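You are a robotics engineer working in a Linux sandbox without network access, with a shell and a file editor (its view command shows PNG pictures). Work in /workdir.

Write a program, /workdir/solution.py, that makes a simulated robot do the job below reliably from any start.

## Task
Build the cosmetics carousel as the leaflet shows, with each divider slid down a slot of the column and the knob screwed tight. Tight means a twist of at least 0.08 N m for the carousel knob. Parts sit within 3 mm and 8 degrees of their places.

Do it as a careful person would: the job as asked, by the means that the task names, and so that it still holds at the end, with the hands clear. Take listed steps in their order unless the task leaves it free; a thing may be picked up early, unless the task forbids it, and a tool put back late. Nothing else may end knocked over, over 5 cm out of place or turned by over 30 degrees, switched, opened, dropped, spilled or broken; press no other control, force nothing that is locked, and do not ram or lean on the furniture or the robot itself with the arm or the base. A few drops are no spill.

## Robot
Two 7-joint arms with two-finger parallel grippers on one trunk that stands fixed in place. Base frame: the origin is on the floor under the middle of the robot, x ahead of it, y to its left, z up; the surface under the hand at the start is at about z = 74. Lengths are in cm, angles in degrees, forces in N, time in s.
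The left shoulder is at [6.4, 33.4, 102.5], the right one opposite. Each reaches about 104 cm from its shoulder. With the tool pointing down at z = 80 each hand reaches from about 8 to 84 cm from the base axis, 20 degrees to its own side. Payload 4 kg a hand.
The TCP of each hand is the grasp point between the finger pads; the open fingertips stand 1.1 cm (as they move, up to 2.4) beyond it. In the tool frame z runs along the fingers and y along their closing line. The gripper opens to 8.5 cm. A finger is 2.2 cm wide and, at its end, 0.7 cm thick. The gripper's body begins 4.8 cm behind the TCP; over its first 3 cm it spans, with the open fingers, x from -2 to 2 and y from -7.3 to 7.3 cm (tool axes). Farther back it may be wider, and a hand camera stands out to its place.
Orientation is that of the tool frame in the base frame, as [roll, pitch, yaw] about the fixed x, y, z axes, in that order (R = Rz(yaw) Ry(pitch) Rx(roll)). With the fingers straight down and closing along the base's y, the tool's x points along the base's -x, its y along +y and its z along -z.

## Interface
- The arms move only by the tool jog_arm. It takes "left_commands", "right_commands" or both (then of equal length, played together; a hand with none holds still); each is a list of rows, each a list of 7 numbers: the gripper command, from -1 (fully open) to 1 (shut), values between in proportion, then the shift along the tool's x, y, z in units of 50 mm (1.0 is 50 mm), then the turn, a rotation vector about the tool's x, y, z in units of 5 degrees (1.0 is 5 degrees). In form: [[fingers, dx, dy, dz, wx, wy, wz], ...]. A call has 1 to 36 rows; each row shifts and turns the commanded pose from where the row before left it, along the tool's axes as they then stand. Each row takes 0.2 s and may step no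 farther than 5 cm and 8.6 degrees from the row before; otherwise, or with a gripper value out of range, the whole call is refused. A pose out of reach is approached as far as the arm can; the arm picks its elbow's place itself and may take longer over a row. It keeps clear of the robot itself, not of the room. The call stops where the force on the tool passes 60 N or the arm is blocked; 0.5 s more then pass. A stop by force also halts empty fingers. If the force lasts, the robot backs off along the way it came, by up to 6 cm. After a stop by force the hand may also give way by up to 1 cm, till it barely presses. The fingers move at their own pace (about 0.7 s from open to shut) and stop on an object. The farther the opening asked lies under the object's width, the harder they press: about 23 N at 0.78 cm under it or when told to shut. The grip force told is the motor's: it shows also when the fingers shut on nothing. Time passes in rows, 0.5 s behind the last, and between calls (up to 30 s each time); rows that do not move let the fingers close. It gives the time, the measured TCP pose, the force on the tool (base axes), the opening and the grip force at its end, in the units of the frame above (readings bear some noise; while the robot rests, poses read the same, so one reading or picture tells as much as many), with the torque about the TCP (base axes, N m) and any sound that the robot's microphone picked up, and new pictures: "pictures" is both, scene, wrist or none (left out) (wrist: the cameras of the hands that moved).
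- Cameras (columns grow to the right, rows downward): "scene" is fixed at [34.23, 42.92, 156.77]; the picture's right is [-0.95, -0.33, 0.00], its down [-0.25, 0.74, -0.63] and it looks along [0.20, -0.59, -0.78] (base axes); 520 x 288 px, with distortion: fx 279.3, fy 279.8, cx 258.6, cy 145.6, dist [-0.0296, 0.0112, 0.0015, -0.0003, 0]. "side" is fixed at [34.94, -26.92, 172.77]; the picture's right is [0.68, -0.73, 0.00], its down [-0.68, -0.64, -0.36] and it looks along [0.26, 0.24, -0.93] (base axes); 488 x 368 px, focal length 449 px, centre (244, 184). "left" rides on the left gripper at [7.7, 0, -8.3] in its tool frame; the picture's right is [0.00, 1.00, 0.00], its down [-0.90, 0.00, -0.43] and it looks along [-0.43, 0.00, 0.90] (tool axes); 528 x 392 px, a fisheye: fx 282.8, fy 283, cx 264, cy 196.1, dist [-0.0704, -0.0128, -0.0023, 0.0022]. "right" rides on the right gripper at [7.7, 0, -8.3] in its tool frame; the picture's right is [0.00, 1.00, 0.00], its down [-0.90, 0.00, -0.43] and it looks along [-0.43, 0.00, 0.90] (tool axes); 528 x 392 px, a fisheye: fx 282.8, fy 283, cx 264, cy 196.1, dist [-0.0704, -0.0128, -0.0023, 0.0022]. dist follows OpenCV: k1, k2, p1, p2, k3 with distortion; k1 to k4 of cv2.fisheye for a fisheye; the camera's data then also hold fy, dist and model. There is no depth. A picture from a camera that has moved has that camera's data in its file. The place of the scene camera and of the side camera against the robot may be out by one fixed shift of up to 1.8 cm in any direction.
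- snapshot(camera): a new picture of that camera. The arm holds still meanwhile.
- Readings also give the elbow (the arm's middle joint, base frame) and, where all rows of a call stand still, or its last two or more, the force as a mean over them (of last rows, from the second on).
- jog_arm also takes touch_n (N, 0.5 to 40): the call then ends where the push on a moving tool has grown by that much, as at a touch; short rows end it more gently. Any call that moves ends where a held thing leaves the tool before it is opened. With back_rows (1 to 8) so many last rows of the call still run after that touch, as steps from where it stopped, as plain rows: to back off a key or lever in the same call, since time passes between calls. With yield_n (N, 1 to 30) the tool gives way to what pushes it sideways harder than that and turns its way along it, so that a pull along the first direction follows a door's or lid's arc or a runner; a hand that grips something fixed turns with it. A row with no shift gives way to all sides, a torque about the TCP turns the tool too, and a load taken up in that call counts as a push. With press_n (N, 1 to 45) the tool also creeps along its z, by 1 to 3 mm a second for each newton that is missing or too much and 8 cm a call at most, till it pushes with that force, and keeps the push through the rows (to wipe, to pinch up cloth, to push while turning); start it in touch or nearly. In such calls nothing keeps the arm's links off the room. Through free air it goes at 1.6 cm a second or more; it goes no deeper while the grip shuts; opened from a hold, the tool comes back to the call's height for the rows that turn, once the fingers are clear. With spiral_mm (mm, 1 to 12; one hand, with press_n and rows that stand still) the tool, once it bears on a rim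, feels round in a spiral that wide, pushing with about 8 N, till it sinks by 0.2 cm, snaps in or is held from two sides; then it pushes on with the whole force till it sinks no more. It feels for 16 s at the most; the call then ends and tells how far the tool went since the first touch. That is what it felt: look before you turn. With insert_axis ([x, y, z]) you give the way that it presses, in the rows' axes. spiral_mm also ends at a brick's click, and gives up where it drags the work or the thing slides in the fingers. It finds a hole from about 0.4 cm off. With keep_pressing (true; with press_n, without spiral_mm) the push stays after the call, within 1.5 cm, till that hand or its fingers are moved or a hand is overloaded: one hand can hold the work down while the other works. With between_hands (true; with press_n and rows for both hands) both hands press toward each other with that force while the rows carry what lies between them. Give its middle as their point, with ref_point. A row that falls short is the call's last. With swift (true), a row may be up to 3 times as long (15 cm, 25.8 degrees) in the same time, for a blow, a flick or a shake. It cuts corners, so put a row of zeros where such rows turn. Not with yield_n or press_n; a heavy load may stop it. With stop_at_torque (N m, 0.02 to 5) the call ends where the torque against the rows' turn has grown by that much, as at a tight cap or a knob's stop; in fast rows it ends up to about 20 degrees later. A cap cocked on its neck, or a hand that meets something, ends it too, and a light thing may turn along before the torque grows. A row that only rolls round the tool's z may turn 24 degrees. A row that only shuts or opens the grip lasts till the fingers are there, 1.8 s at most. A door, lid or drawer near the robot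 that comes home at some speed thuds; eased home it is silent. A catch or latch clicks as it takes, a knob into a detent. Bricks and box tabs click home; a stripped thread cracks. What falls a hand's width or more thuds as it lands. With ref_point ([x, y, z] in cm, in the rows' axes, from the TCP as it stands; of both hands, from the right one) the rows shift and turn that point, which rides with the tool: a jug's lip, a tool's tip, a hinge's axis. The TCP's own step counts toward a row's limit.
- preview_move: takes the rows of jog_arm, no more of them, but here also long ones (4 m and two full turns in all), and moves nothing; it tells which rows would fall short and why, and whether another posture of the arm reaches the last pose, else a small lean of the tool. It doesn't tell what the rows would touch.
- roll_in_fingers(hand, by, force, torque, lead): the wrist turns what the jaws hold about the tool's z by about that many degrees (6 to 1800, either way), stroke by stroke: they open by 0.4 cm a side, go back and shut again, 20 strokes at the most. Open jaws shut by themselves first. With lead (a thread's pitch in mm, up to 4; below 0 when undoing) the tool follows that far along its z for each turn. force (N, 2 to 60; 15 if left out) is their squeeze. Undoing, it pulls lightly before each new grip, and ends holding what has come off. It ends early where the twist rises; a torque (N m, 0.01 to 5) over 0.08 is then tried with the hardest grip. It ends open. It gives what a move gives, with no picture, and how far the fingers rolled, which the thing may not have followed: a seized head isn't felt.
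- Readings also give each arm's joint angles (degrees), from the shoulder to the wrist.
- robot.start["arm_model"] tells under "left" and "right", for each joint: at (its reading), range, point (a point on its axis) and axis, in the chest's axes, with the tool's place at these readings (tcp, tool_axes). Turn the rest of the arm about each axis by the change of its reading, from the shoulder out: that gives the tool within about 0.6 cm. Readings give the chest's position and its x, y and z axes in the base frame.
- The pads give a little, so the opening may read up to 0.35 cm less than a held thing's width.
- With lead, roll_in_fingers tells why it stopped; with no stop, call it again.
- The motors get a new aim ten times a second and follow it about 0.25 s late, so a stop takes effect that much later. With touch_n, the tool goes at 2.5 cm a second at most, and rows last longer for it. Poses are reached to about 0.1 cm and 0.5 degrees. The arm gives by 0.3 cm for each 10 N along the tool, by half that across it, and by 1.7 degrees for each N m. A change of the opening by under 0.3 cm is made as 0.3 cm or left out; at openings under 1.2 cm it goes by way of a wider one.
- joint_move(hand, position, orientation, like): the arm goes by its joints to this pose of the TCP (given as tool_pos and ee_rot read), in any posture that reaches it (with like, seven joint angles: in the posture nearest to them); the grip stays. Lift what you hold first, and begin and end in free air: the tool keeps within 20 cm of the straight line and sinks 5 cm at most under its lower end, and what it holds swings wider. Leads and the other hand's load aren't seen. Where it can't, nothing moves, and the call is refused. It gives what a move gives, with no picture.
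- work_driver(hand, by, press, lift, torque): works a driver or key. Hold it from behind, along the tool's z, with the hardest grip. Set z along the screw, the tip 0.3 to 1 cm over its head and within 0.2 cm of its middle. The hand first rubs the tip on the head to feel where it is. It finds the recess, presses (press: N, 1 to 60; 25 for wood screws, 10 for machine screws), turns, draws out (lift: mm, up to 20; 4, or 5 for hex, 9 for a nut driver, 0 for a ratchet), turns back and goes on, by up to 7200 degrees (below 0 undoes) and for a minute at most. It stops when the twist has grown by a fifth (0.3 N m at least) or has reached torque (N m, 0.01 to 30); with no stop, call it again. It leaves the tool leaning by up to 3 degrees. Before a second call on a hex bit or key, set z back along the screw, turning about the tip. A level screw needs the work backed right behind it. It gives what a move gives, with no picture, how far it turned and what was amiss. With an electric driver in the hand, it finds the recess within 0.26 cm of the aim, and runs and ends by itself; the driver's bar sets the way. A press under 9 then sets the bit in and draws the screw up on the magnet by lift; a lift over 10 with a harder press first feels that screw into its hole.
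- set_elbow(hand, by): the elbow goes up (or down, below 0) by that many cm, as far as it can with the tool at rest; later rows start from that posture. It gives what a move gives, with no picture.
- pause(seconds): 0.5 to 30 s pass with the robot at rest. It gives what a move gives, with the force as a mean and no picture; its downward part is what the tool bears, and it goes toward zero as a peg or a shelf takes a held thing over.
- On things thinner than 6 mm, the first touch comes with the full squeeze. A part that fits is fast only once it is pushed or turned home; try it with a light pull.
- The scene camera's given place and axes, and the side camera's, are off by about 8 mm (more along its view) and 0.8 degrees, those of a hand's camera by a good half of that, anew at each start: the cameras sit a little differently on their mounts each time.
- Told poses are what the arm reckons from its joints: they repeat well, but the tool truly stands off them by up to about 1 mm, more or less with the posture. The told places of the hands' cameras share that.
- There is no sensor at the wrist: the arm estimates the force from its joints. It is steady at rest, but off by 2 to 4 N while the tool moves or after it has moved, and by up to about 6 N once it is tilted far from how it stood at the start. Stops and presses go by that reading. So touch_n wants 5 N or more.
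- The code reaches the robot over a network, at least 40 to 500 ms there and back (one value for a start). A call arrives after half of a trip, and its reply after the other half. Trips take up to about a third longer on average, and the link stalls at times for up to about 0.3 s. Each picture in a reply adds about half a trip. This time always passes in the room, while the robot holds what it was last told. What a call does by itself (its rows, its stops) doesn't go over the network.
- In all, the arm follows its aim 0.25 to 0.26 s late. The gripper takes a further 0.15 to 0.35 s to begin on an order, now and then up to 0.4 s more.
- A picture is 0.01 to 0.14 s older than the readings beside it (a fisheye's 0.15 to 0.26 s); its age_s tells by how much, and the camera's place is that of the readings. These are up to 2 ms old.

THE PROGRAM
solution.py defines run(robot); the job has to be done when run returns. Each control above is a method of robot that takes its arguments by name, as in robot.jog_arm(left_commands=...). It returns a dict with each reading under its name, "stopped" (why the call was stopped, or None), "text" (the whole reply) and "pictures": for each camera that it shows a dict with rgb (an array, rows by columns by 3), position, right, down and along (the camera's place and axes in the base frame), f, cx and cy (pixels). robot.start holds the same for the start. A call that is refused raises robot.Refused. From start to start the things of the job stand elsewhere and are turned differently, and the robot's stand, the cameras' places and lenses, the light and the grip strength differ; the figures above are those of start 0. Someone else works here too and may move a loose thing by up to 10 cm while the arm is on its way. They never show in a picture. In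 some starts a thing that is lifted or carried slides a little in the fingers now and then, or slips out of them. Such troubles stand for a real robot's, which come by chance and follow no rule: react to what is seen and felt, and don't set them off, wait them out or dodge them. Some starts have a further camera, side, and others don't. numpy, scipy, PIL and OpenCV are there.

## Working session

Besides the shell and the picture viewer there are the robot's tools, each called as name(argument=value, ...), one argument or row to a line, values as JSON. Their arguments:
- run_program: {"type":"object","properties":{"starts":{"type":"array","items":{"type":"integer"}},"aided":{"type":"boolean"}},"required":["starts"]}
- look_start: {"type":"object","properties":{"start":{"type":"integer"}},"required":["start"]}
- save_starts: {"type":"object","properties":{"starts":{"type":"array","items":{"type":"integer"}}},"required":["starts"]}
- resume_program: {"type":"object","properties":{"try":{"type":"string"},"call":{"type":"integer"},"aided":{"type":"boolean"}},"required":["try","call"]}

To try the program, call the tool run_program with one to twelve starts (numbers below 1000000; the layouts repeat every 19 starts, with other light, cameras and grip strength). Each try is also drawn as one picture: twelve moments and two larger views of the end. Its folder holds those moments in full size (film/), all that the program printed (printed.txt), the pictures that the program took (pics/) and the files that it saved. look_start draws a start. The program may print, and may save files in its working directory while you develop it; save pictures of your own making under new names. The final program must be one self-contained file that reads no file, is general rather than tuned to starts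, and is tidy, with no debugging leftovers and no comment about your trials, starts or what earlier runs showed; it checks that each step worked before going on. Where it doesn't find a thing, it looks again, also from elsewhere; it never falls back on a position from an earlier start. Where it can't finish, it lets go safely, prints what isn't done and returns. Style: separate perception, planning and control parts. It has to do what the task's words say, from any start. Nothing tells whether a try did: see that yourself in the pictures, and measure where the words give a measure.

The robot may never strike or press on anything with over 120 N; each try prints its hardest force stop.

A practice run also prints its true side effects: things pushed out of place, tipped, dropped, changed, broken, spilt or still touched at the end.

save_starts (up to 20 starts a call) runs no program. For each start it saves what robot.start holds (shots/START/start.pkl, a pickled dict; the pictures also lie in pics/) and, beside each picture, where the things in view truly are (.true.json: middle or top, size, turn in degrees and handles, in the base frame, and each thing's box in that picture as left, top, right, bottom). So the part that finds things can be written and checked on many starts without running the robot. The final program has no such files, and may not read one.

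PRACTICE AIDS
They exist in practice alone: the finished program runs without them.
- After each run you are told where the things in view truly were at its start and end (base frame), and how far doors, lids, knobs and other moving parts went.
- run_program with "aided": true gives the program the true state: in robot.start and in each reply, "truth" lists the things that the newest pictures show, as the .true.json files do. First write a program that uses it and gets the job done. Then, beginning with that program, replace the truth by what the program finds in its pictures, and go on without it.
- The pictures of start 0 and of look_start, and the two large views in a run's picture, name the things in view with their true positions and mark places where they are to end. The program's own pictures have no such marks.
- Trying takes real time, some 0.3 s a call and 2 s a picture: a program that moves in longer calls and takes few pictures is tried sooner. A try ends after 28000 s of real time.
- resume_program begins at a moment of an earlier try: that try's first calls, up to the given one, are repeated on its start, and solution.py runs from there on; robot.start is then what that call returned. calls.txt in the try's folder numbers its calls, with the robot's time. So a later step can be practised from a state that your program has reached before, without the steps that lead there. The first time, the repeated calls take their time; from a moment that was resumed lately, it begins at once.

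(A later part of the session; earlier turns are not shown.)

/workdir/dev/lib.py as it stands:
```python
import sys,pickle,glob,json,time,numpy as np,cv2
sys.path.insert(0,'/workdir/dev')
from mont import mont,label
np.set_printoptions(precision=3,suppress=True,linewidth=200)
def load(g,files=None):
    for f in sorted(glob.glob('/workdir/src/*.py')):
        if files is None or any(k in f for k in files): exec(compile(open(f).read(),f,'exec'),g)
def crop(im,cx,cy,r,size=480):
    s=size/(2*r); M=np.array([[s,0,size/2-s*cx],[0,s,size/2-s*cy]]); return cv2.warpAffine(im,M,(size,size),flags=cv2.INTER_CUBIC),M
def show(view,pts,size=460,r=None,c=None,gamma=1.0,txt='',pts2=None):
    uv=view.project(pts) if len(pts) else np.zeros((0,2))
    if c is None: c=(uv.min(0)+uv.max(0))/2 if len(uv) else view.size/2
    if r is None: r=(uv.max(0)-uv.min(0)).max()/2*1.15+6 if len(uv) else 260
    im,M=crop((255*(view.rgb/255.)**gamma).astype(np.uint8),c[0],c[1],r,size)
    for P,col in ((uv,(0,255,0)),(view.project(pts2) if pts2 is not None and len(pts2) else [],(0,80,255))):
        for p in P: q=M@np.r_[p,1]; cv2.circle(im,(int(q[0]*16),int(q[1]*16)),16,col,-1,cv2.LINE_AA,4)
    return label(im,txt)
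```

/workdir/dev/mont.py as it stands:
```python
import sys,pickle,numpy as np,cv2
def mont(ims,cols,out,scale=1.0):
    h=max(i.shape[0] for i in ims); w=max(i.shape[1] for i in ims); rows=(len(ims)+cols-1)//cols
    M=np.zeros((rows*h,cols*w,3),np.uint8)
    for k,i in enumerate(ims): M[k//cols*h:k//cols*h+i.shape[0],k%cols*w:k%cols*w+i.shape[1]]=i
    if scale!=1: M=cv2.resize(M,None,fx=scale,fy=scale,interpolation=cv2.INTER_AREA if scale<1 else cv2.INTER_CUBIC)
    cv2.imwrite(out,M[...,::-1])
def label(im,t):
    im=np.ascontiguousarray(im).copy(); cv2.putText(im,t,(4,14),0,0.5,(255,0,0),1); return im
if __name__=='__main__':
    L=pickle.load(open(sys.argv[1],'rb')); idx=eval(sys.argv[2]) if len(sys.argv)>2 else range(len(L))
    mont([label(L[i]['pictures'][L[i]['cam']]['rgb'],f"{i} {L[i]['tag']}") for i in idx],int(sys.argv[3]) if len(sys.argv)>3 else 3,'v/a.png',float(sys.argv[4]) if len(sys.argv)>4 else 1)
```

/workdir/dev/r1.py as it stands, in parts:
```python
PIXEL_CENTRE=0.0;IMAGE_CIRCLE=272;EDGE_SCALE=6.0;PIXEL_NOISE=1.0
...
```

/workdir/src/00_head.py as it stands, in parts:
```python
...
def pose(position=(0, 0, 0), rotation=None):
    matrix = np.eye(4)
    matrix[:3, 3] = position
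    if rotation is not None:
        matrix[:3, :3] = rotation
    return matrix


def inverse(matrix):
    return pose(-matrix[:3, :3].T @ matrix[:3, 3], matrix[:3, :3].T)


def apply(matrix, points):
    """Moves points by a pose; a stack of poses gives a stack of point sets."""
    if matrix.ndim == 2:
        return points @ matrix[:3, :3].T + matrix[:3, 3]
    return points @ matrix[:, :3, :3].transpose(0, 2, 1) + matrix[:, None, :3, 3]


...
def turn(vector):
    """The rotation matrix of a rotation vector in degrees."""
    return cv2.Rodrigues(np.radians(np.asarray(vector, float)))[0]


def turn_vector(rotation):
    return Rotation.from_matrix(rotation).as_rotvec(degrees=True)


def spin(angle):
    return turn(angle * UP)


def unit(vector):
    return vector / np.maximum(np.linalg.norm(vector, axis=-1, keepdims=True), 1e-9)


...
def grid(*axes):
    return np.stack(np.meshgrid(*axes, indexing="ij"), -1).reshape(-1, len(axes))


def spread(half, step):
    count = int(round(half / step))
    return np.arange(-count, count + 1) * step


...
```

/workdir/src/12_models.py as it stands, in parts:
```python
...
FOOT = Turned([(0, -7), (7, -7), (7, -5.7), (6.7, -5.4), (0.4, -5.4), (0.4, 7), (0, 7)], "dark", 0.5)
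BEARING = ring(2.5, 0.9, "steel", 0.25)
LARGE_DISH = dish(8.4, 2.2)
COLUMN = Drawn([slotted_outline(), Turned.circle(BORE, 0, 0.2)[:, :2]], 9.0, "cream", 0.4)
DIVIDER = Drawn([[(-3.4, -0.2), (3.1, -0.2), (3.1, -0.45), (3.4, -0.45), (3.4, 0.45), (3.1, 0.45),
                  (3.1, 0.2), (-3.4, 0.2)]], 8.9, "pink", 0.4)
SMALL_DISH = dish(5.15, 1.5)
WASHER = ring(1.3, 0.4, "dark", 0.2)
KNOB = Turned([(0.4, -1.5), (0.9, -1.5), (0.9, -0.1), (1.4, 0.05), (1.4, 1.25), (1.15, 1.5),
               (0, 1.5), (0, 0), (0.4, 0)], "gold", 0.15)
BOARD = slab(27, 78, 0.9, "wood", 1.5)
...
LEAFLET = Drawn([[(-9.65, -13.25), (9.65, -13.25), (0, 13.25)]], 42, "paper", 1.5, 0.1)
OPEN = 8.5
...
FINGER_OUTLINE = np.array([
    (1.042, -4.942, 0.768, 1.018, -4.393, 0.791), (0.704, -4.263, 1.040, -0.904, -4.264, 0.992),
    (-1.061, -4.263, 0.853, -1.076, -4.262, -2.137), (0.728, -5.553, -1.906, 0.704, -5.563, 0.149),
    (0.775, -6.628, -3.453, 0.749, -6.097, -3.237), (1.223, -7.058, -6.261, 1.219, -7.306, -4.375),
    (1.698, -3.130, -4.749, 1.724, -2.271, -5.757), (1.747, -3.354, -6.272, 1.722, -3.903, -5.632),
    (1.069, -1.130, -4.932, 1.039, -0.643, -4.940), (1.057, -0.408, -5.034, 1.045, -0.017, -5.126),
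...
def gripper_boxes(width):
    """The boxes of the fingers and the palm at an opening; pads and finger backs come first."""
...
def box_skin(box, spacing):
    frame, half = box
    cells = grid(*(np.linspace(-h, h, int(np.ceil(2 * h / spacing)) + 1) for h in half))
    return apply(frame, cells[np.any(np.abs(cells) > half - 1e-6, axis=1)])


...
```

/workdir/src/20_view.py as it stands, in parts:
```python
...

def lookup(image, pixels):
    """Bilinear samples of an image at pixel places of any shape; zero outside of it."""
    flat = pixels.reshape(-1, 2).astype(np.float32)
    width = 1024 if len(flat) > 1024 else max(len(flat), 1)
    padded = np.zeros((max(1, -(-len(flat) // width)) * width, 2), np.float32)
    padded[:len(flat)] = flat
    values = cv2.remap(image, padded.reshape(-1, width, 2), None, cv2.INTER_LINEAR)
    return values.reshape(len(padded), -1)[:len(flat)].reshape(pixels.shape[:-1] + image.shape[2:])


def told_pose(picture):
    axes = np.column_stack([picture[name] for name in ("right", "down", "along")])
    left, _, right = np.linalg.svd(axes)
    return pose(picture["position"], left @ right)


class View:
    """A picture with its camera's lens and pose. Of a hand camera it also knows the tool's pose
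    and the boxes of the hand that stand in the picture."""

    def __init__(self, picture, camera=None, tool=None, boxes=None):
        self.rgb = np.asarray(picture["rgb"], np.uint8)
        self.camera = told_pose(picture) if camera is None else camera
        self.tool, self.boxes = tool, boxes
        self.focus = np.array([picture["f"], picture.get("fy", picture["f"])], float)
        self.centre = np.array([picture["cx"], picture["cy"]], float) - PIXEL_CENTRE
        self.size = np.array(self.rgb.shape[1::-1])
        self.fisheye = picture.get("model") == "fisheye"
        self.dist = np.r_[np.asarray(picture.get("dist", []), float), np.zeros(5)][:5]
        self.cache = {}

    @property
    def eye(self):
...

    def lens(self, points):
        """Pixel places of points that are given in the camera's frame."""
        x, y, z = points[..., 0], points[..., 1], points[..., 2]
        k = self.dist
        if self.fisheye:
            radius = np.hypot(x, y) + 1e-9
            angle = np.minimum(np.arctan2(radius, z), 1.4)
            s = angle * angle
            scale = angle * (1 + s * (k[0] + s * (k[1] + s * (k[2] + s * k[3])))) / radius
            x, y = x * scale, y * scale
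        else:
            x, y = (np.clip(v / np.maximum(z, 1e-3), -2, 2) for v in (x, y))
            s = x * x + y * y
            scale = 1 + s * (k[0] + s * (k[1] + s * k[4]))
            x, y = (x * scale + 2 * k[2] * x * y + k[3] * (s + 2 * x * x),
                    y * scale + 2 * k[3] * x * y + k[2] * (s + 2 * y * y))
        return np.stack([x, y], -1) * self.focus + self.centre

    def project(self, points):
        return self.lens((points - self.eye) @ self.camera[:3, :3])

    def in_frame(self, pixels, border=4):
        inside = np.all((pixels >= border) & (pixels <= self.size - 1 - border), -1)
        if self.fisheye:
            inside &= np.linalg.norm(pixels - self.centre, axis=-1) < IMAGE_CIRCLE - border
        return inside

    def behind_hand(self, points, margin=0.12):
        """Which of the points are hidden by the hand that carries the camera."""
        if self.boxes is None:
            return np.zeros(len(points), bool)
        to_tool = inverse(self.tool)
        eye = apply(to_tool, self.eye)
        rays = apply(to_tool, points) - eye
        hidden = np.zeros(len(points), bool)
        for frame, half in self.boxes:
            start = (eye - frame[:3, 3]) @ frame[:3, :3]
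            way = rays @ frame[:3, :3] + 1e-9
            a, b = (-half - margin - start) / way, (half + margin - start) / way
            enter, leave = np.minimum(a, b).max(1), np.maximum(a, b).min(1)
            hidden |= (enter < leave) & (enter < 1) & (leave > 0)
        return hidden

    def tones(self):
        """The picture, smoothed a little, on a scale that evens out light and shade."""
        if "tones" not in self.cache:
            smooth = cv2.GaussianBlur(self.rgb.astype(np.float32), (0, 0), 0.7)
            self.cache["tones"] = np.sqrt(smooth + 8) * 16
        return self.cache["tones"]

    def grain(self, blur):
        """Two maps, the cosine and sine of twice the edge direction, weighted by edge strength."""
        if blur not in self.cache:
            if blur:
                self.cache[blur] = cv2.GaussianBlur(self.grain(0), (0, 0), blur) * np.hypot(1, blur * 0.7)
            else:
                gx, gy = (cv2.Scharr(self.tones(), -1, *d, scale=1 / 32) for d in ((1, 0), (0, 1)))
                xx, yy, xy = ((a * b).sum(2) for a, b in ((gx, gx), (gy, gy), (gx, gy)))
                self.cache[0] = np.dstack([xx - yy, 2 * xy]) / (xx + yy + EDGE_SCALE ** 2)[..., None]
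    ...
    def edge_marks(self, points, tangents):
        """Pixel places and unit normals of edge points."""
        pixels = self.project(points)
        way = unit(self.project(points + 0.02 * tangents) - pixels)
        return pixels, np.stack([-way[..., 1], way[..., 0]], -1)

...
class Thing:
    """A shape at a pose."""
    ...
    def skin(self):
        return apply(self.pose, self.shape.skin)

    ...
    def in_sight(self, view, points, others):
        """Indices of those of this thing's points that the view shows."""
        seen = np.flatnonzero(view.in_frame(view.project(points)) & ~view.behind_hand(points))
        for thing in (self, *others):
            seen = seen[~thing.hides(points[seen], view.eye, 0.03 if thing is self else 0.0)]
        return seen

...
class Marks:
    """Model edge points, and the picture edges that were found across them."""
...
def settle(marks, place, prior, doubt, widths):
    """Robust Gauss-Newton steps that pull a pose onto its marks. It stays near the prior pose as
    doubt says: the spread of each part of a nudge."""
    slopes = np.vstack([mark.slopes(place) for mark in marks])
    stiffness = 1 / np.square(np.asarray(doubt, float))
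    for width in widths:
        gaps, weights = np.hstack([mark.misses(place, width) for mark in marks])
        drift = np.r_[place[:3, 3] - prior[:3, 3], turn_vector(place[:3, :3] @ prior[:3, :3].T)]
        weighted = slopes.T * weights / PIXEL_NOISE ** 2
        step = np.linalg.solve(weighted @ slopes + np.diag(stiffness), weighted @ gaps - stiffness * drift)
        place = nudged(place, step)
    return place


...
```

View /workdir/v/a.png

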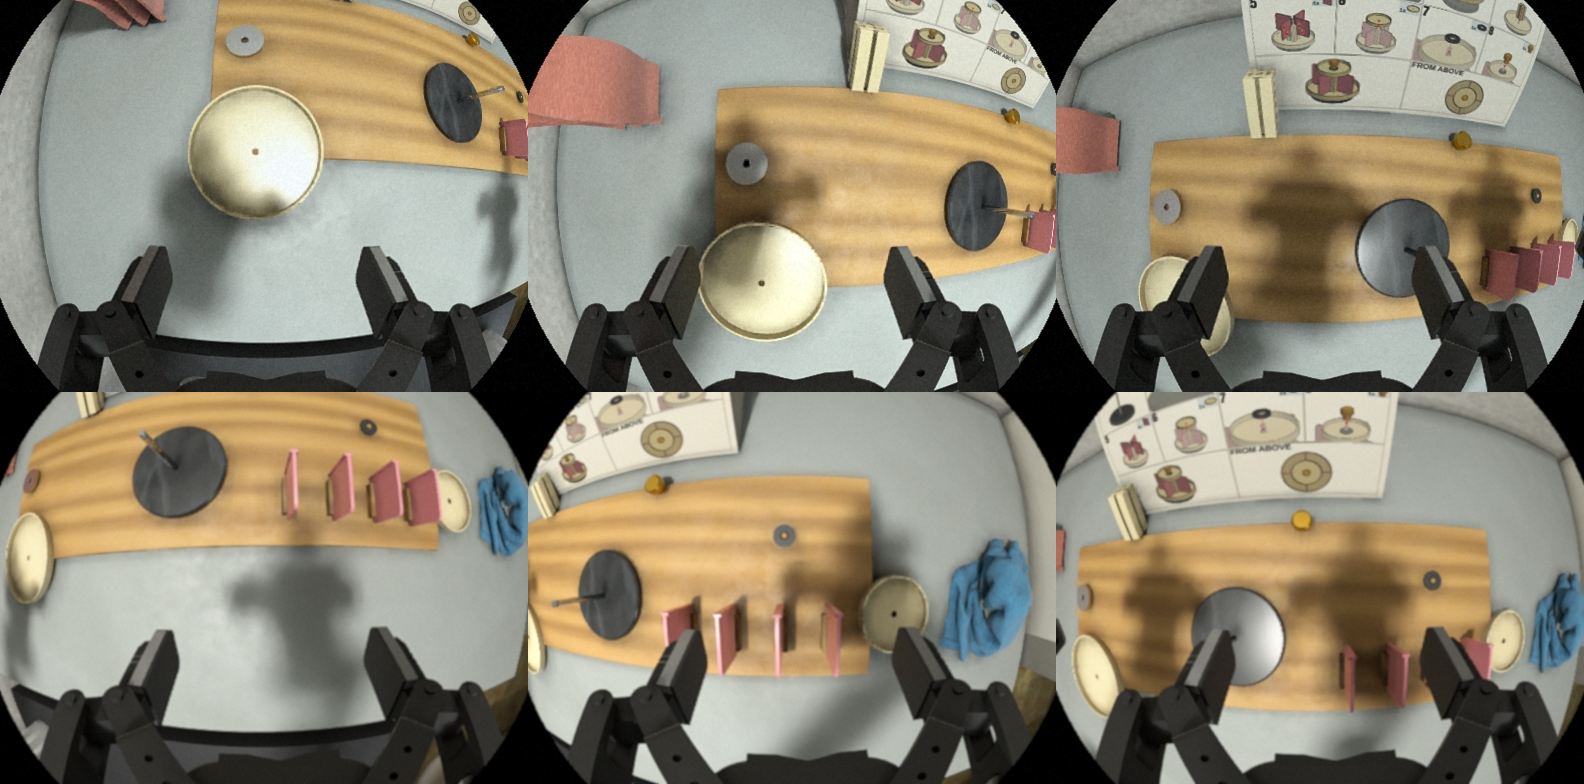

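run_program(
  starts=[28,31,32,33,34,35,36,37],
  aided=true,
)

```text
start 28: the program ran to its end; ended at 10 s after 9 calls; force stops 0; side effects: none; picture: runs/007_start28/film.png
truly, at the start (base frame, cm): thrust bearing middle [74.5, 24.5, 75.9], turned 90.0 degrees; large carousel dish middle [60.8, 8.6, 76.0], turned -85.0 degrees; slotted column middle [60.8, 26.3, 79.4], turned 63.0 degrees; pink divider middle [64.6, -25.0, 79.3], turned -180.0 degrees; pink divider middle [64.6, -31.0, 79.3], turned -180.0 degrees; pink divider middle [64.6, -37.0, 79.3], turned -180.0 degrees; pink divider middle [64.6, -43.0, 79.3], turned -180.0 degrees; small carousel dish middle [77.5, -27.5, 75.6], turned 90.0 degrees; carousel washer middle [76.5, -37.5, 75.9], turned 90.0 degrees; carousel knob middle [51.1, -46.6, 75.5], turned 89.0 degrees; carousel foot middle [69.0, -10.0, 81.9], turned 90.0 degrees
truly, at the end (base frame, cm): thrust bearing middle [74.5, 24.5, 75.9], turned 90.0 degrees; large carousel dish middle [60.8, 8.6, 76.0], turned -85.0 degrees; slotted column middle [60.8, 26.3, 79.4], turned 63.0 degrees; pink divider middle [64.6, -25.0, 79.3], turned -180.0 degrees; pink divider middle [64.6, -31.0, 79.3], turned -180.0 degrees; pink divider middle [64.6, -37.0, 79.3], turned -180.0 degrees; pink divider middle [64.6, -43.0, 79.3], turned -180.0 degrees; small carousel dish middle [77.5, -27.5, 75.6], turned 90.0 degrees; carousel washer middle [76.5, -37.5, 75.9], turned 90.0 degrees; carousel knob middle [51.1, -46.6, 75.5], turned 89.0 degrees; carousel foot middle [69.0, -10.0, 81.9], turned 90.0 degrees; carousel parts board middle [71.5, -10.0, 75.3], turned -90.0 degrees; carousel leaflet middle [97.2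, -11.0, 87.3], turned -91.0 degrees

start 31: the program ran to its end; ended at 11 s after 9 calls; force stops 0; side effects: none; picture: runs/007_start31/film.png
truly, at the start (base frame, cm): thrust bearing middle [74.5, 34.5, 75.9], turned 90.0 degrees; large carousel dish middle [70.5, 20.5, 76.0], turned 90.0 degrees; slotted column middle [53.1, 12.6, 78.5], turned -120.0 degrees; pink divider middle [64.6, -15.0, 79.3], turned -180.0 degrees; pink divider middle [64.6, -21.0, 79.3], turned -180.0 degrees; pink divider middle [64.6, -27.0, 79.3], turned -180.0 degrees; pink divider middle [64.6, -33.0, 79.3], turned -180.0 degrees; small carousel dish middle [79.4, -15.9, 75.6], turned -70.0 degrees; carousel washer middle [76.5, -27.5, 75.9], turned 90.0 degrees; carousel knob middle [50.7, -14.4, 75.5], turned 63.0 degrees; carousel foot middle [69.0, 0.0, 81.9], turned 90.0 degrees; carousel parts board middle [71.5, 0.0, 75.3], turned -90.0 degrees
truly, at the end (base frame, cm): thrust bearing middle [74.5, 34.5, 75.9], turned 90.0 degrees; large carousel dish middle [70.5, 20.5, 76.0], turned 90.0 degrees; slotted column middle [53.1, 12.6, 78.5], turned -120.0 degrees; pink divider middle [64.6, -15.0, 79.3], turned -180.0 degrees; pink divider middle [64.6, -21.0, 79.3], turned -180.0 degrees; pink divider middle [64.6, -27.0, 79.3], turned -180.0 degrees; pink divider middle [64.6, -33.0, 79.3], turned -180.0 degrees; small carousel dish middle [79.4, -15.9, 75.6], turned -70.0 degrees; carousel washer middle [76.5, -27.5, 75.9], turned 90.0 degrees; carousel knob middle [50.7, -14.4, 75.5], turned 63.0 degrees; carousel foot middle [69.0, 0.0, 81.9], turned 90.0 degrees; carousel parts board middle [71.5, 0.0, 75.3], turned -90.0 degrees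; carousel leaflet middle [98.7, -2.3, 87.3], turned -88.0 degrees

start 32: the program ran to its end; ended at 11 s after 9 calls; force stops 0; side effects: none; picture: runs/007_start32/film.png
truly, at the start (base frame, cm): thrust bearing middle [64.5, 34.5, 75.9], turned 90.0 degrees; large carousel dish middle [57.5, 21.4, 76.0], turned -3.0 degrees; slotted column middle [74.0, 11.0, 79.4], turned 127.0 degrees; pink divider middle [54.6, -15.0, 79.3], turned 180.0 degrees; pink divider middle [54.6, -21.0, 79.3], turned 180.0 degrees; pink divider middle [54.6, -27.0, 79.3], turned 180.0 degrees; pink divider middle [54.6, -33.0, 79.3], turned 180.0 degrees; small carousel dish middle [56.4, -43.0, 75.3], turned 1.0 degrees; carousel washer middle [66.5, -27.5, 75.9], turned 90.0 degrees; carousel knob middle [76.7, -11.3, 75.3], turned -99.0 degrees; carousel foot middle [59.0, 0.0, 81.9], turned 90.0 degrees; carousel parts board middle [61.5, 0.0, 75.3], turned -90.0 degrees; carousel leaflet middle [89.1, 1.3, 87.3], turned -90.0 degrees
truly, at the end (base frame, cm): thrust bearing middle [64.5, 34.5, 75.9], turned 90.0 degrees; large carousel dish middle [57.5, 21.4, 76.0], turned -3.0 degrees; slotted column middle [74.0, 11.0, 79.4], turned 127.0 degrees; pink divider middle [54.6, -15.0, 79.3], turned 180.0 degrees; pink divider middle [54.6, -21.0, 79.3], turned 180.0 degrees; pink divider middle [54.6, -27.0, 79.3], turned 180.0 degrees; pink divider middle [54.6, -33.0, 79.3], turned 180.0 degrees; small carousel dish middle [56.4, -43.0, 75.3], turned 1.0 degrees; carousel washer middle [66.5, -27.5, 75.9], turned 90.0 degrees; carousel knob middle [76.7, -11.3, 75.3], turned -99.0 degrees; carousel foot middle [59.0, 0.0, 81.9],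 turned 90.0 degrees; carousel parts board middle [61.5, 0.0, 75.3], turned -90.0 degrees; carousel leaflet middle [89.1, 1.3, 87.3], turned -90.0 degrees

start 33: the program ran to its end; ended at 13 s after 9 calls; force stops 0; side effects: none; picture: runs/007_start33/film.png
truly, at the start (base frame, cm): thrust bearing middle [74.5, 34.5, 75.9], turned 90.0 degrees; large carousel dish middle [67.0, 20.4, 76.0], turned -164.0 degrees; slotted column middle [81.7, 18.3, 79.4], turned 73.0 degrees; pink divider middle [64.6, -15.0, 79.3], turned 180.0 degrees; pink divider middle [64.6, -21.0, 79.3], turned 180.0 degrees; pink divider middle [64.6, -27.0, 79.3], turned 180.0 degrees; pink divider middle [64.6, -33.0, 79.3], turned 180.0 degrees; small carousel dish middle [76.1, -16.0, 75.6], turned -92.0 degrees; carousel washer middle [76.5, -27.5, 75.9], turned 90.0 degrees; carousel knob middle [68.4, -45.0, 75.5], turned -135.0 degrees; carousel foot middle [69.0, 0.0, 81.9], turned 90.0 degrees; carousel parts board middle [71.5, 0.0, 75.3], turned -90.0 degrees
truly, at the end (base frame, cm): thrust bearing middle [74.5, 34.5, 75.9], turned 90.0 degrees; large carousel dish middle [67.0, 20.4, 76.0], turned -164.0 degrees; slotted column middle [81.7, 18.3, 79.4], turned 73.0 degrees; pink divider middle [64.6, -15.0, 79.3], turned 180.0 degrees; pink divider middle [64.6, -21.0, 79.3], turned 180.0 degrees; pink divider middle [64.6, -27.0, 79.3], turned 180.0 degrees; pink divider middle [64.6, -33.0, 79.3], turned 180.0 degrees; small carousel dish middle [76.1, -16.0, 75.6], turned -92.0 degrees; carousel washer middle [76.5, -27.5, 75.9], turned 90.0 degrees; carousel knob middle [68.4, -45.0, 75.5], turned -135.0 degrees; carousel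 foot middle [69.0, 0.0, 81.9], turned 90.0 degrees; carousel parts board middle [71.5, 0.0, 75.3], turned -90.0 degrees; carousel leaflet middle [97.7, 2.3, 87.3], turned -91.0 degrees

start 34: the program ran to its end; ended at 13 s after 9 calls; force stops 0; side effects: none; picture: runs/007_start34/film.png
truly, at the start (base frame, cm): thrust bearing middle [64.5, 39.5, 75.9], turned 90.0 degrees; large carousel dish middle [45.2, 26.5, 75.8], turned 159.0 degrees; slotted column middle [53.3, 49.4, 78.5], turned 122.0 degrees; pink divider middle [54.6, -10.0, 79.3], turned 180.0 degrees; pink divider middle [54.6, -16.0, 79.3], turned 180.0 degrees; pink divider middle [54.6, -22.0, 79.3], turned 180.0 degrees; pink divider middle [54.6, -28.0, 79.3], turned 180.0 degrees; small carousel dish middle [68.5, -32.1, 75.6], turned 166.0 degrees; carousel washer middle [66.5, -22.5, 75.9], turned 90.0 degrees; carousel knob middle [53.6, -41.5, 75.5], turned -112.0 degrees; carousel foot middle [59.0, 5.0, 81.9], turned 90.0 degrees; carousel parts board middle [61.5, 5.0, 75.3], turned -90.0 degrees
truly, at the end (base frame, cm): thrust bearing middle [64.5, 39.5, 75.9], turned 90.0 degrees; large carousel dish middle [45.2, 26.5, 75.8], turned 159.0 degrees; slotted column middle [53.3, 49.4, 78.5], turned 122.0 degrees; pink divider middle [54.6, -10.0, 79.3], turned 180.0 degrees; pink divider middle [54.6, -16.0, 79.3], turned 180.0 degrees; pink divider middle [54.6, -22.0, 79.3], turned 180.0 degrees; pink divider middle [54.6, -28.0, 79.3], turned 180.0 degrees; small carousel dish middle [68.5, -32.1, 75.6], turned 166.0 degrees; carousel washer middle [66.5, -22.5, 75.9], turned 90.0 degrees; carousel knob middle [53.6, -41.5, 75.5], turned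 -112.0 degrees; carousel foot middle [59.0, 5.0, 81.9], turned 90.0 degrees; carousel parts board middle [61.5, 5.0, 75.3], turned -90.0 degrees; carousel leaflet middle [88.9, 2.4, 87.3], turned -88.0 degrees

start 35: the program ran to its end; ended at 15 s after 9 calls; force stops 0; side effects: none; picture: runs/007_start35/film.png
truly, at the start (base frame, cm): thrust bearing middle [74.5, 39.5, 75.9], turned 90.0 degrees; large carousel dish middle [67.6, 23.5, 76.0], turned -97.0 degrees; slotted column middle [66.7, 43.4, 79.4], turned -37.0 degrees; pink divider middle [64.6, -10.0, 79.3], turned 180.0 degrees; pink divider middle [64.6, -16.0, 79.3], turned 180.0 degrees; pink divider middle [64.6, -22.0, 79.3], turned 180.0 degrees; pink divider middle [64.6, -28.0, 79.3], turned 180.0 degrees; small carousel dish middle [77.5, -12.5, 75.6], turned 90.0 degrees; carousel washer middle [76.5, -22.5, 75.9], turned 90.0 degrees; carousel knob middle [87.3, -26.6, 75.5], turned -163.0 degrees; carousel foot middle [69.0, 5.0, 81.9], turned 90.0 degrees; carousel parts board middle [71.5, 5.0, 75.3], turned -90.0 degrees
truly, at the end (base frame, cm): thrust bearing middle [74.5, 39.5, 75.9], turned 90.0 degrees; large carousel dish middle [67.6, 23.5, 76.0], turned -97.0 degrees; slotted column middle [66.7, 43.4, 79.4], turned -37.0 degrees; pink divider middle [64.6, -10.0, 79.3], turned 180.0 degrees; pink divider middle [64.6, -16.0, 79.3], turned 180.0 degrees; pink divider middle [64.6, -22.0, 79.3], turned 180.0 degrees; pink divider middle [64.6, -28.0, 79.3], turned 180.0 degrees; small carousel dish middle [77.5, -12.5, 75.6], turned 90.0 degrees; carousel washer middle [76.5, -22.5, 75.9], turned 90.0 degrees; carousel knob middle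 [87.3, -26.6, 75.5], turned -163.0 degrees; carousel foot middle [69.0, 5.0, 81.9], turned 90.0 degrees; carousel parts board middle [71.5, 5.0, 75.3], turned -90.0 degrees; carousel leaflet middle [97.0, 2.4, 87.3], turned -90.0 degrees

start 36: the program ran to its end; ended at 10 s after 9 calls; force stops 0; side effects: none; picture: runs/007_start36/film.png
truly, at the start (base frame, cm): thrust bearing middle [64.5, 39.5, 75.9], turned 90.0 degrees; large carousel dish middle [68.6, 26.4, 76.0], turned 88.0 degrees; slotted column middle [84.2, 39.1, 78.5], turned -48.0 degrees; pink divider middle [54.6, -10.0, 79.3], turned -180.0 degrees; pink divider middle [54.6, -16.0, 79.3], turned -180.0 degrees; pink divider middle [54.6, -22.0, 79.3], turned -180.0 degrees; pink divider middle [54.6, -28.0, 79.3], turned -180.0 degrees; small carousel dish middle [66.3, -11.6, 75.6], turned 1.0 degrees; carousel washer middle [66.5, -22.5, 75.9], turned 90.0 degrees; carousel knob middle [65.1, -41.0, 75.5], turned -123.0 degrees; carousel foot middle [59.0, 5.0, 81.9], turned 90.0 degrees; carousel parts board middle [61.5, 5.0, 75.3], turned -90.0 degrees; carousel leaflet middle [88.5, 4.2, 87.3], turned -90.0 degrees
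truly, at the end (base frame, cm): thrust bearing middle [64.5, 39.5, 75.9], turned 90.0 degrees; large carousel dish middle [68.6, 26.4, 76.0], turned 88.0 degrees; slotted column middle [84.2, 39.1, 78.5], turned -48.0 degrees; pink divider middle [54.6, -10.0, 79.3], turned -180.0 degrees; pink divider middle [54.6, -16.0, 79.3], turned -180.0 degrees; pink divider middle [54.6, -22.0, 79.3], turned -180.0 degrees; pink divider middle [54.6, -28.0, 79.3], turned -180.0 degrees; small carousel dish middle [66.3, -11.6, 75.6], turned 1.0 degrees; carousel washer middle [66.5, -22.5, 75.9], turned 90.0 degrees; carousel knob middle [65.1, -41.0, 75.5], turned -123.0 degrees; carousel foot middle [59.0, 5.0, 81.9], turned 90.0 degrees; carousel parts board middle [61.5, 5.0, 75.3], turned -90.0 degrees; carousel leaflet middle [88.5, 4.2, 87.3], turned -90.0 degrees

start 37: the program ran to its end; ended at 14 s after 9 calls; force stops 0; side effects: none; picture: runs/007_start37/film.png
truly, at the start (base frame, cm): thrust bearing middle [69.5, 44.5, 75.9], turned 90.0 degrees; large carousel dish middle [65.5, 30.5, 76.0], turned 90.0 degrees; slotted column middle [78.6, 30.2, 79.4], turned 151.0 degrees; pink divider middle [59.6, -5.0, 79.3], turned -180.0 degrees; pink divider middle [59.6, -11.0, 79.3], turned -180.0 degrees; pink divider middle [59.6, -17.0, 79.3], turned -180.0 degrees; pink divider middle [59.6, -23.0, 79.3], turned -180.0 degrees; small carousel dish middle [82.4, -19.7, 75.4], turned -160.0 degrees; carousel washer middle [71.5, -17.5, 75.9], turned 90.0 degrees; carousel knob middle [60.5, -1.2, 76.4], turned 127.0 degrees; carousel foot middle [64.0, 10.0, 81.9], turned 90.0 degrees; carousel parts board middle [66.5,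 10.0, 75.3], turned -90.0 degrees; blue t-shirt middle [63.3, -50.5, 77.2], its own corners (two of the hem, then the upper outer ends) [[55.4, -51.0, 74.1], [62.6, -50.2, 74.1], [68.3, -60.4, 74.1], [57.8, -42.9, 74.1]], the middle of its top edge [71.7, -52.8, 74.5], 21% lying open
truly, at the end (base frame, cm): thrust bearing middle [69.5, 44.5, 75.9], turned 90.0 degrees; large carousel dish middle [65.5, 30.5, 76.0], turned 90.0 degrees; slotted column middle [78.6, 30.2, 79.4], turned 151.0 degrees; pink divider middle [59.6, -5.0, 79.3], turned -180.0 degrees; pink divider middle [59.6, -11.0, 79.3], turned -180.0 degrees; pink divider middle [59.6, -17.0, 79.3], turned -180.0 degrees; pink divider middle [59.6, -23.0, 79.3], turned -180.0 degrees; small carousel dish middle [82.4, -19.7, 75.4], turned -160.0 degrees; carousel washer middle [71.5, -17.5, 75.9], turned 90.0 degrees; carousel knob middle [60.5, -1.2, 76.4], turned 127.0 degrees; carousel foot middle [64.0, 10.0, 81.9], turned 90.0 degrees; carousel parts board middle [66.5, 10.0, 75.3], turned -90.0 degrees; carousel leaflet middle [93.2, 14.4, 87.3], turned -90.0 degrees
```

```bash
cd /workdir && cat > src/22_camera.py <<'E'
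class Camera:
    """A hand camera. Where it truly sits on the hand is found from the open fingers' outline, and
    its colour cast from the bare table."""

    def __init__(self, picture, tool):
        self.told_mount = inverse(tool) @ told_pose(picture)
        self.mount, self.grey = self.told_mount, None

    def view(self, picture, width):
        tool = told_pose(picture) @ inverse(self.told_mount)
        return View(picture, self.mount, tool, width, self.grey)

    def find_mount(self, pictures):
        views = [View(picture, self.told_mount, np.eye(4), OPEN) for picture in pictures]
        eye = pose(views[0].eye)
        ends = np.concatenate([FINGER_OUTLINE[:, ::-1], FINGER_OUTLINE * [1, -1, 1]])
        points = np.linspace(ends[:, 0], ends[:, 1], 8).reshape(-1, 3) - eye[:3, 3]
        tangents = np.tile(unit(ends[:, 1] - ends[:, 0]), (8, 1))
        shifts = grid(spread(1.2, 0.15), spread(1.2, 0.15), spread(1.2, 0.3)) + eye[:3, 3]
        pixels, normals = views[0].edge_marks(points[24:48] + shifts[:, None], tangents[24:48])
        steps = sum(np.tanh((lookup(view.tones(), pixels + 3 * normals)
                             - lookup(view.tones(), pixels - 3 * normals)).mean(2) / 30) for view in views)
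        place = pose(shifts[steps.mean(1).argmax()])
        for reach, widths in ((7, (6, 4, 3)), (4, (3, 2, 1.5)), (2.5, (1.0, 0.7, 0.5, 0.5))):
            marks = [Marks(view, place, points, tangents, reach, rising=True) for view in views]
            place = settle(marks, place, eye, [0.7] * 6, widths)
        self.mount = eye @ inverse(place) @ self.told_mount

    def find_grey(self, pictures):
        """The commonest nearly colourless tone on the near part of the table."""
        points, samples = grid(np.arange(28.0, 50), np.arange(-50.0, 50), [TABLE_GUESS]), []
        for view in (self.view(picture, OPEN) for picture in pictures):
            pixels = view.project(points)
            samples.append(lookup(view.rgb, pixels[lookup(view.clear(), pixels) > 0.99]))
        samples = np.vstack(samples).astype(float) + 4
        tints = np.log(samples[:, [0, 2]] / samples[:, [1]])
        usable = (np.abs(tints).max(1) < 0.25) & (samples.min(1) > 70) & (samples.max(1) < 250)
        self.grey = np.median(samples[usable], 0) if usable.any() else np.full(3, 190.0)


E
python3 - <<'E'
s=open('/workdir/src/20_view.py').read()
s=s.replace('''    """A picture with its camera's lens and pose. Of a hand camera it also knows the tool's pose
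    and the boxes of the hand that stand in the picture."""

    def __init__(self, picture, camera=None, tool=None, boxes=None):
        self.rgb = np.asarray(picture["rgb"], np.uint8)
        self.camera = told_pose(picture) if camera is None else camera
        self.tool, self.boxes = tool, boxes
''','''    """A picture of a hand camera, with its lens, its mount, the tool's pose and the opening."""

    def __init__(self, picture, mount, tool, width, grey=None):
        self.rgb = np.asarray(picture["rgb"], np.uint8)
        self.camera, self.tool, self.grey = tool @ mount, tool, grey
        self.boxes = gripper_boxes(width)
''')
s=s.replace('''        self.fisheye = picture.get("model") == "fisheye"
        self.dist = np.r_[np.asarray(picture.get("dist", []), float), np.zeros(5)][:5]
''','''        self.dist = np.asarray(picture["dist"], float)
''')
a=s.index('    def lens('); b=s.index('    def behind_hand')
s=s[:a]+'''    def project(self, points):
        """Pixel places of points, through the fisheye lens."""
        local = (points - self.eye) @ self.camera[:3, :3]
        radius = np.hypot(local[..., 0], local[..., 1]) + 1e-9
        angle = np.minimum(np.arctan2(radius, local[..., 2]), 1.4)
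        k, s = self.dist, angle * angle
        scale = angle * (1 + s * (k[0] + s * (k[1] + s * (k[2] + s * k[3])))) / radius
        return local[..., :2] * scale[..., None] * self.focus + self.centre

    def in_frame(self, pixels, border=4):
        inside = np.all((pixels >= border) & (pixels <= self.size - 1 - border), -1)
        return inside & (np.linalg.norm(pixels - self.centre, axis=-1) < IMAGE_CIRCLE - border)

    def scale(self, point):
        """Pixels to the centimetre at a point."""
        return self.focus[0] / np.linalg.norm(point - self.eye)

    def clear(self):
        """A map that is 1 where the picture shows the room and not the hand or the lens's rim."""
        if "clear" not in self.cache:
            mask = self.in_frame(np.indices(self.size).T).astype(np.uint8).copy()
            for frame, half in self.boxes:
                corners = self.project(apply(self.tool, box_skin((frame, half + 0.12), 1.5)))
                cv2.fillConvexPoly(mask, cv2.convexHull(corners.astype(np.int32)), 0)
            self.cache["clear"] = mask.astype(np.float32)
        return self.cache["clear"]

    def hues(self):
        """Redness, yellowness and lightness against the table's grey, as logarithms."""
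        smooth = cv2.GaussianBlur(self.rgb.astype(np.float32), (0, 0), 0.9)
        red, green, blue = np.log((smooth + 4) / self.grey.astype(np.float32)).transpose(2, 0, 1)
        return np.stack([red - green + 0.45 * (blue - green), green - blue, green], -1)

    def likeness(self, colour):
        """A map from 0 to 1 of how well each pixel has one of the known colours."""
        if colour not in self.cache:
            hues, likely = self.hues(), {}
            for name, ranges in COLOURS.items():
                low, high = np.array(ranges, np.float32).T
                outside = np.maximum(np.maximum(low - hues, hues - high), 0) / COLOUR_NOISE
                likely[name] = 1 / np.square(np.square(1 + (outside * outside).sum(-1) / 3))
            total = sum(likely.values())
            for name, values in likely.items():
                self.cache[name] = (values / np.sqrt(total * np.maximum(total, 1) + 0.01)).astype(np.float32)
        return self.cache[colour]

'''+s[b:]
s=s.replace('''        if self.boxes is None:
            return np.zeros(len(points), bool)
''','')
s=s.replace('''def lookup(''','''IMAGE_CIRCLE = 272
EDGE_SCALE = 6.0
TABLE_GUESS = 74.0
# The usual ranges of redness, yellowness and lightness of each surface.
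COLOURS = {
    "table": ((-0.01, 0.01), (-0.02, 0.02), (-0.7, 0.1)),
    "paper": ((0.01, 0.03), (0.03, 0.09), (-0.4, 0.15)),
    "steel": ((0.03, 0.08), (0.0, 0.07), (-0.7, -0.1)),
    "dark": ((-0.02, 0.06), (-0.05, 0.08), (-2.5, -0.75)),
    "cream": ((-0.02, 0.025), (0.15, 0.3), (-1.0, 0.4)),
    "wood": ((0.05, 0.08), (0.36, 0.48), (-1.1, 0.0)),
    "gold": ((-0.35, 0.05), (0.65, 2.0), (-1.6, 0.1)),
    "pink": ((0.25, 0.6), (-0.08, 0.2), (-1.6, 0.0)),
    "blue": ((-1.0, -0.2), (-0.6, -0.15), (-1.6, 0.0)),
}
COLOUR_NOISE = np.array([0.02, 0.035, 0.15], np.float32)


def lookup(''',1)
s=s.replace(' - PIXEL_CENTRE','').replace(' / PIXEL_NOISE ** 2','')
open('/workdir/src/20_view.py','w').write(s)
E
cat > dev/sv.py <<'E'
# recorded surveys
from lib import *
import os
load(globals(),['00_','10_','12_','20_','22_','24_','26_','28_','30_','32_','34_'])
sys.path.insert(0,'/workdir'); from tools_truth import truth
def rd_pose(r,h): return pose(r[h+'_tool_pos'],Rotation.from_euler('xyz',r[h+'_ee_rot'],degrees=True).as_matrix())
NAMES={'foot':FOOT,'bearing':BEARING,'large':LARGE_DISH,'column':COLUMN,'divider':DIVIDER,'small':SMALL_DISH,'washer':WASHER,'knob':KNOB,'board':BOARD,'leaflet':LEAFLET}
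def truth_things(tr):
    out={}
    for t in tr:
        for k,sh in NAMES.items():
            if k in t['name']:
                c=np.array(t['centre'],float); R=spin(t['yaw']+{'divider':180,'board':90,'leaflet':90}.get(k,0))
                if k=='leaflet': R=R@turn([90,0,0])
                elif not t.get('tilt'): c[2]=t['foot_top_z'][0]+sh.half[2]
                if k=='board': c[2]=74.45
                th=Thing(k,sh,pose(c,R)); th.tilt=t.get('tilt',0); out[k,tuple(c.round(0))]=th
    return list(out.values())
def survey_log(n):
    f=sorted(glob.glob(f'/workdir/runs/00[67]_start{n}/log.pkl'))[-1]; L=pickle.load(open(f,'rb')); st=L[0]; cams={}; views=[]
    for h in('left','right'):
        P=[st['pictures'][h]]+[r['pictures'][h] for r in L[1:] if r['cam']==h]
        c=cams[h]=Camera(P[0],rd_pose(st,h)); c.pics=P; c.find_mount(P[:2]); c.find_grey(P[:2]); views+=[c.view(p,OPEN) for p in P]
    return st,cams,views,truth_things(sum([r['truth'] for r in L],[]))
E
cat > dev/t1.py <<'E'
from sv import *
R={}; dd=[]; t0=time.time(); ims=[]
for n in range(19,38):
    st,cams,views,T=survey_log(n)
    for h,c in cams.items():
        m=c.mount.copy(); c.find_mount(c.pics[2:]); d=np.r_[c.mount[:3,3]-m[:3,3],turn_vector(c.mount[:3,:3]@m[:3,:3].T)]; dd.append(d)
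    for v in views:
        H=v.hues()
        for t in T:
            if t.tilt or np.linalg.norm(t.position-v.eye)>45: continue
            P=t.skin(); P=P[np.random.permutation(len(P))[:300]]; P=P[t.in_sight(v,P,[o for o in T if o is not t])]
            P=P[(P[:,2]>P[:,2].min()+.1)|(t.name in('board','foot'))] if len(P) else P
            if len(P)>8: R.setdefault(t.name,[]).append(lookup(H,v.project(P))[np.random.choice(len(P),30)])
    if n in(19,24,27,33):
        for v in (views[2],views[6],views[7]):
            pal=dict(table=(90,90,90),paper=(255,255,255),steel=(0,0,255),dark=(0,160,160),cream=(0,255,0),wood=(150,90,0),gold=(255,0,0),pink=(255,0,255),blue=(0,0,120))
            ims.append((np.clip(sum(v.likeness(k)[...,None]*np.array(c) for k,c in pal.items()),0,255)*v.clear()[...,None]).astype(np.uint8))
print(time.time()-t0,np.std(dd,0),np.abs(dd).max(0))
for n,F in R.items(): print(n,np.percentile(np.vstack(F),[10,25,50,75,90],axis=0).T.astype(float).round(2).tolist())
mont(ims,4,'v/a.png',.75)
E
python3 dev/t1.py
```

```text
5.626336097717285 [0.111 0.012 0.02  0.029 0.269 0.059] [0.693 0.058 0.119 0.095 1.662 0.31 ]
large [[-0.02, -0.01, 0.01, 0.02, 0.03], [0.01, 0.13, 0.19, 0.24, 0.28], [-0.59, -0.26, 0.07, 0.2, 0.28]]
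divider [[0.26, 0.34, 0.41, 0.48, 0.54], [-0.02, 0.04, 0.11, 0.2, 0.27], [-1.14, -0.92, -0.72, -0.52, -0.33]]
foot [[0.01, 0.02, 0.03, 0.07, 0.09], [-0.03, -0.02, -0.0, 0.18, 0.31], [-1.23, -1.03, -0.84, -0.54, -0.29]]
board [[0.04, 0.05, 0.07, 0.08, 0.09], [0.32, 0.37, 0.42, 0.45, 0.48], [-0.88, -0.43, -0.24, -0.14, -0.06]]
bearing [[0.04, 0.05, 0.06, 0.07, 0.09], [0.0, 0.02, 0.04, 0.06, 0.13], [-0.72, -0.58, -0.34, -0.22, -0.15]]
leaflet [[0.0, 0.02, 0.02, 0.03, 0.04], [0.03, 0.04, 0.04, 0.06, 0.16], [-0.36, -0.14, 0.08, 0.15, 0.2]]
knob [[-0.22, -0.18, -0.06, 0.01, 0.04], [0.18, 0.42, 0.76, 1.05, 1.17], [-0.98, -0.81, -0.58, -0.35, -0.15]]
small [[-0.02, -0.01, 0.0, 0.01, 0.03], [0.15, 0.18, 0.2, 0.26, 0.29], [-0.67, -0.38, -0.03, 0.15, 0.24]]
washer [[0.03, 0.04, 0.05, 0.06, 0.07], [-0.01, 0.01, 0.05, 0.11, 0.18], [-0.98, -0.92, -0.83, -0.6, -0.49]]
column [[-0.01, -0.0, 0.01, 0.03, 0.05], [0.11, 0.17, 0.25, 0.32, 0.35], [-0.83, -0.57, -0.35, -0.18, 0.01]]
```

View /workdir/v/a.png

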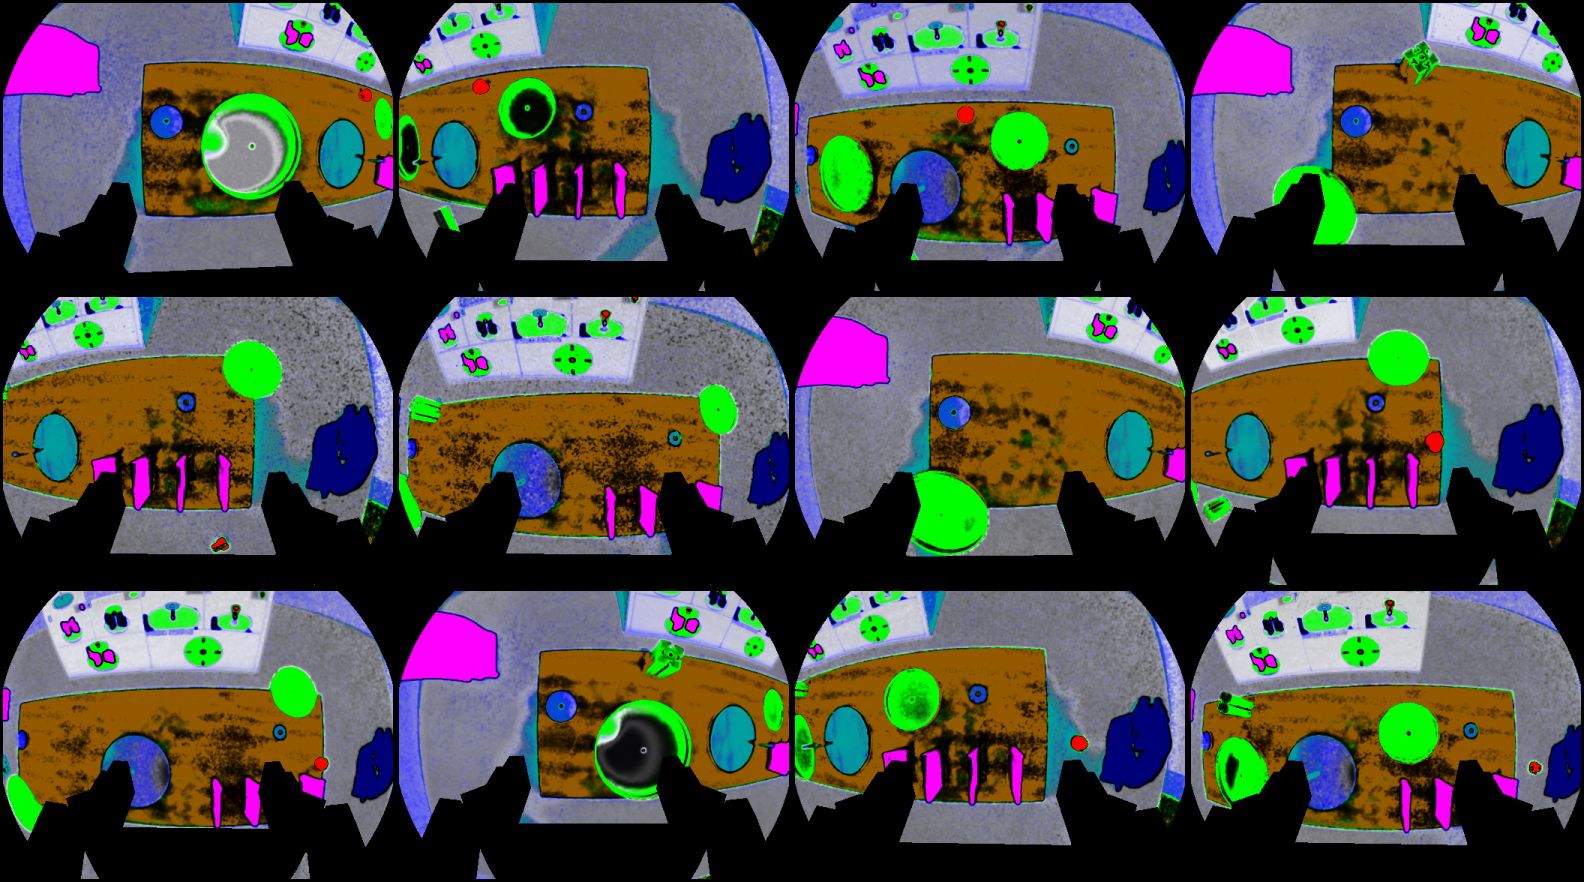

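```bash
cd /workdir && python3 - <<'E'
s=open('/workdir/src/20_view.py').read()
a=s.index('    def hues('); b=s.index('    def behind_hand')
s=s[:a]+'''    def likeness(self, colour):
        """A map from 0 to 1 of how well each pixel has a colour. Glare may be any light colour."""
        if colour not in self.cache:
            smooth = cv2.GaussianBlur(self.rgb.astype(np.float32), (0, 0), 0.9)
            red, green, blue = np.log((smooth + 4) / self.grey.astype(np.float32)).transpose(2, 0, 1)
            hues = (red - green + 0.45 * (blue - green), green - blue, green)
            off = sum(np.square((hue - np.clip(hue, *limits)) / noise)
                      for hue, limits, noise in zip(hues, COLOURS[colour], COLOUR_NOISE))
            glare = 0.6 * (smooth[..., 1] > 244) * (COLOURS[colour][2][1] > 0.2)
            self.cache[colour] = np.maximum(1 / np.square(np.square(1 + off / 3)), glare).astype(np.float32)
        return self.cache[colour]

'''+s[b:]
a=s.index('COLOURS = {'); b=s.index('def lookup')
s=s[:a]+'''COLOURS = {
    "paper": ((0.01, 0.04), (0.035, 0.1), (-0.4, 0.3)),
    "steel": ((0.035, 0.1), (-0.01, 0.1), (-0.8, 0.0)),
    "dark": ((0.0, 0.08), (-0.05, 0.12), (-3.0, -0.5)),
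    "cream": ((-0.03, 0.03), (0.14, 0.33), (-1.2, 0.6)),
    "wood": ((0.045, 0.1), (0.33, 0.55), (-1.4, 0.1)),
    "gold": ((-0.4, 0.04), (0.62, 2.0), (-1.8, 0.3)),
    "pink": ((0.25, 0.7), (-0.1, 0.25), (-2.0, 0.1)),
    "blue": ((-1.2, -0.15), (-0.8, -0.12), (-2.0, 0.1)),
}
COLOUR_NOISE = (0.02, 0.035, 0.15)


'''+s[b:]
open('/workdir/src/20_view.py','w').write(s)
E
cat > dev/t2.py <<'E'
from sv import *
ims=[]
for n in range(19,38):
    st,cams,views,T=survey_log(n)
    for h,c in cams.items():
        D=[]
        for P in [[p] for p in c.pics]+[c.pics[:2],c.pics]:
            c.find_mount(P); D.append(np.r_[c.mount[:3,3]-c.told_mount[:3,3],turn_vector(c.mount[:3,:3]@c.told_mount[:3,:3].T)])
        D=np.array(D); e=np.abs(D-np.median(D,0))
        if e[:,:3].max()>.07: print(n,h,D[:,[0,4]].round(2).tolist())
E
python3 dev/t2.py
```

```text
19 left [[-0.31, -0.18], [0.33, -0.8], [-0.31, -0.11], [0.35, -1.12], [-0.32, -0.16], [-0.31, -0.17]]
25 left [[-0.06, 0.15], [-0.1, 0.41], [-0.05, 0.08], [-0.05, 0.08], [-0.06, 0.16], [-0.06, 0.12]]
26 right [[0.27, 0.94], [0.51, 1.39], [1.16, -0.09], [1.16, -0.09], [0.47, 1.57], [0.26, 0.97]]
```

```bash
cd /workdir && python3 - <<'E'
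s=open('/workdir/src/22_camera.py').read()
s=s.replace("points[24:48] + shifts[:, None], tangents[24:48])","points[48:144] + shifts[:, None], tangents[48:144])")
s=s.replace("((7, (6, 4, 3)), (4, (3, 2, 1.5)), (2.5,","((8, (8, 6, 4)), (6, (4, 3, 3)), (4, (3, 2, 1.5)), (2.5,")
open('/workdir/src/22_camera.py','w').write(s)
E
python3 dev/t2.py
```

```text
19 left [[-0.31, -0.17], [-0.38, 0.47], [-0.31, -0.11], [-0.32, -0.13], [-0.32, -0.16], [-0.31, -0.17]]
25 left [[-0.06, 0.15], [-0.08, 0.25], [-0.05, 0.08], [-0.05, 0.07], [-0.06, 0.15], [-0.06, 0.12]]
26 right [[0.34, -0.12], [0.22, 0.99], [0.35, -0.21], [0.33, 0.06], [0.34, -0.12], [0.34, -0.11]]
```

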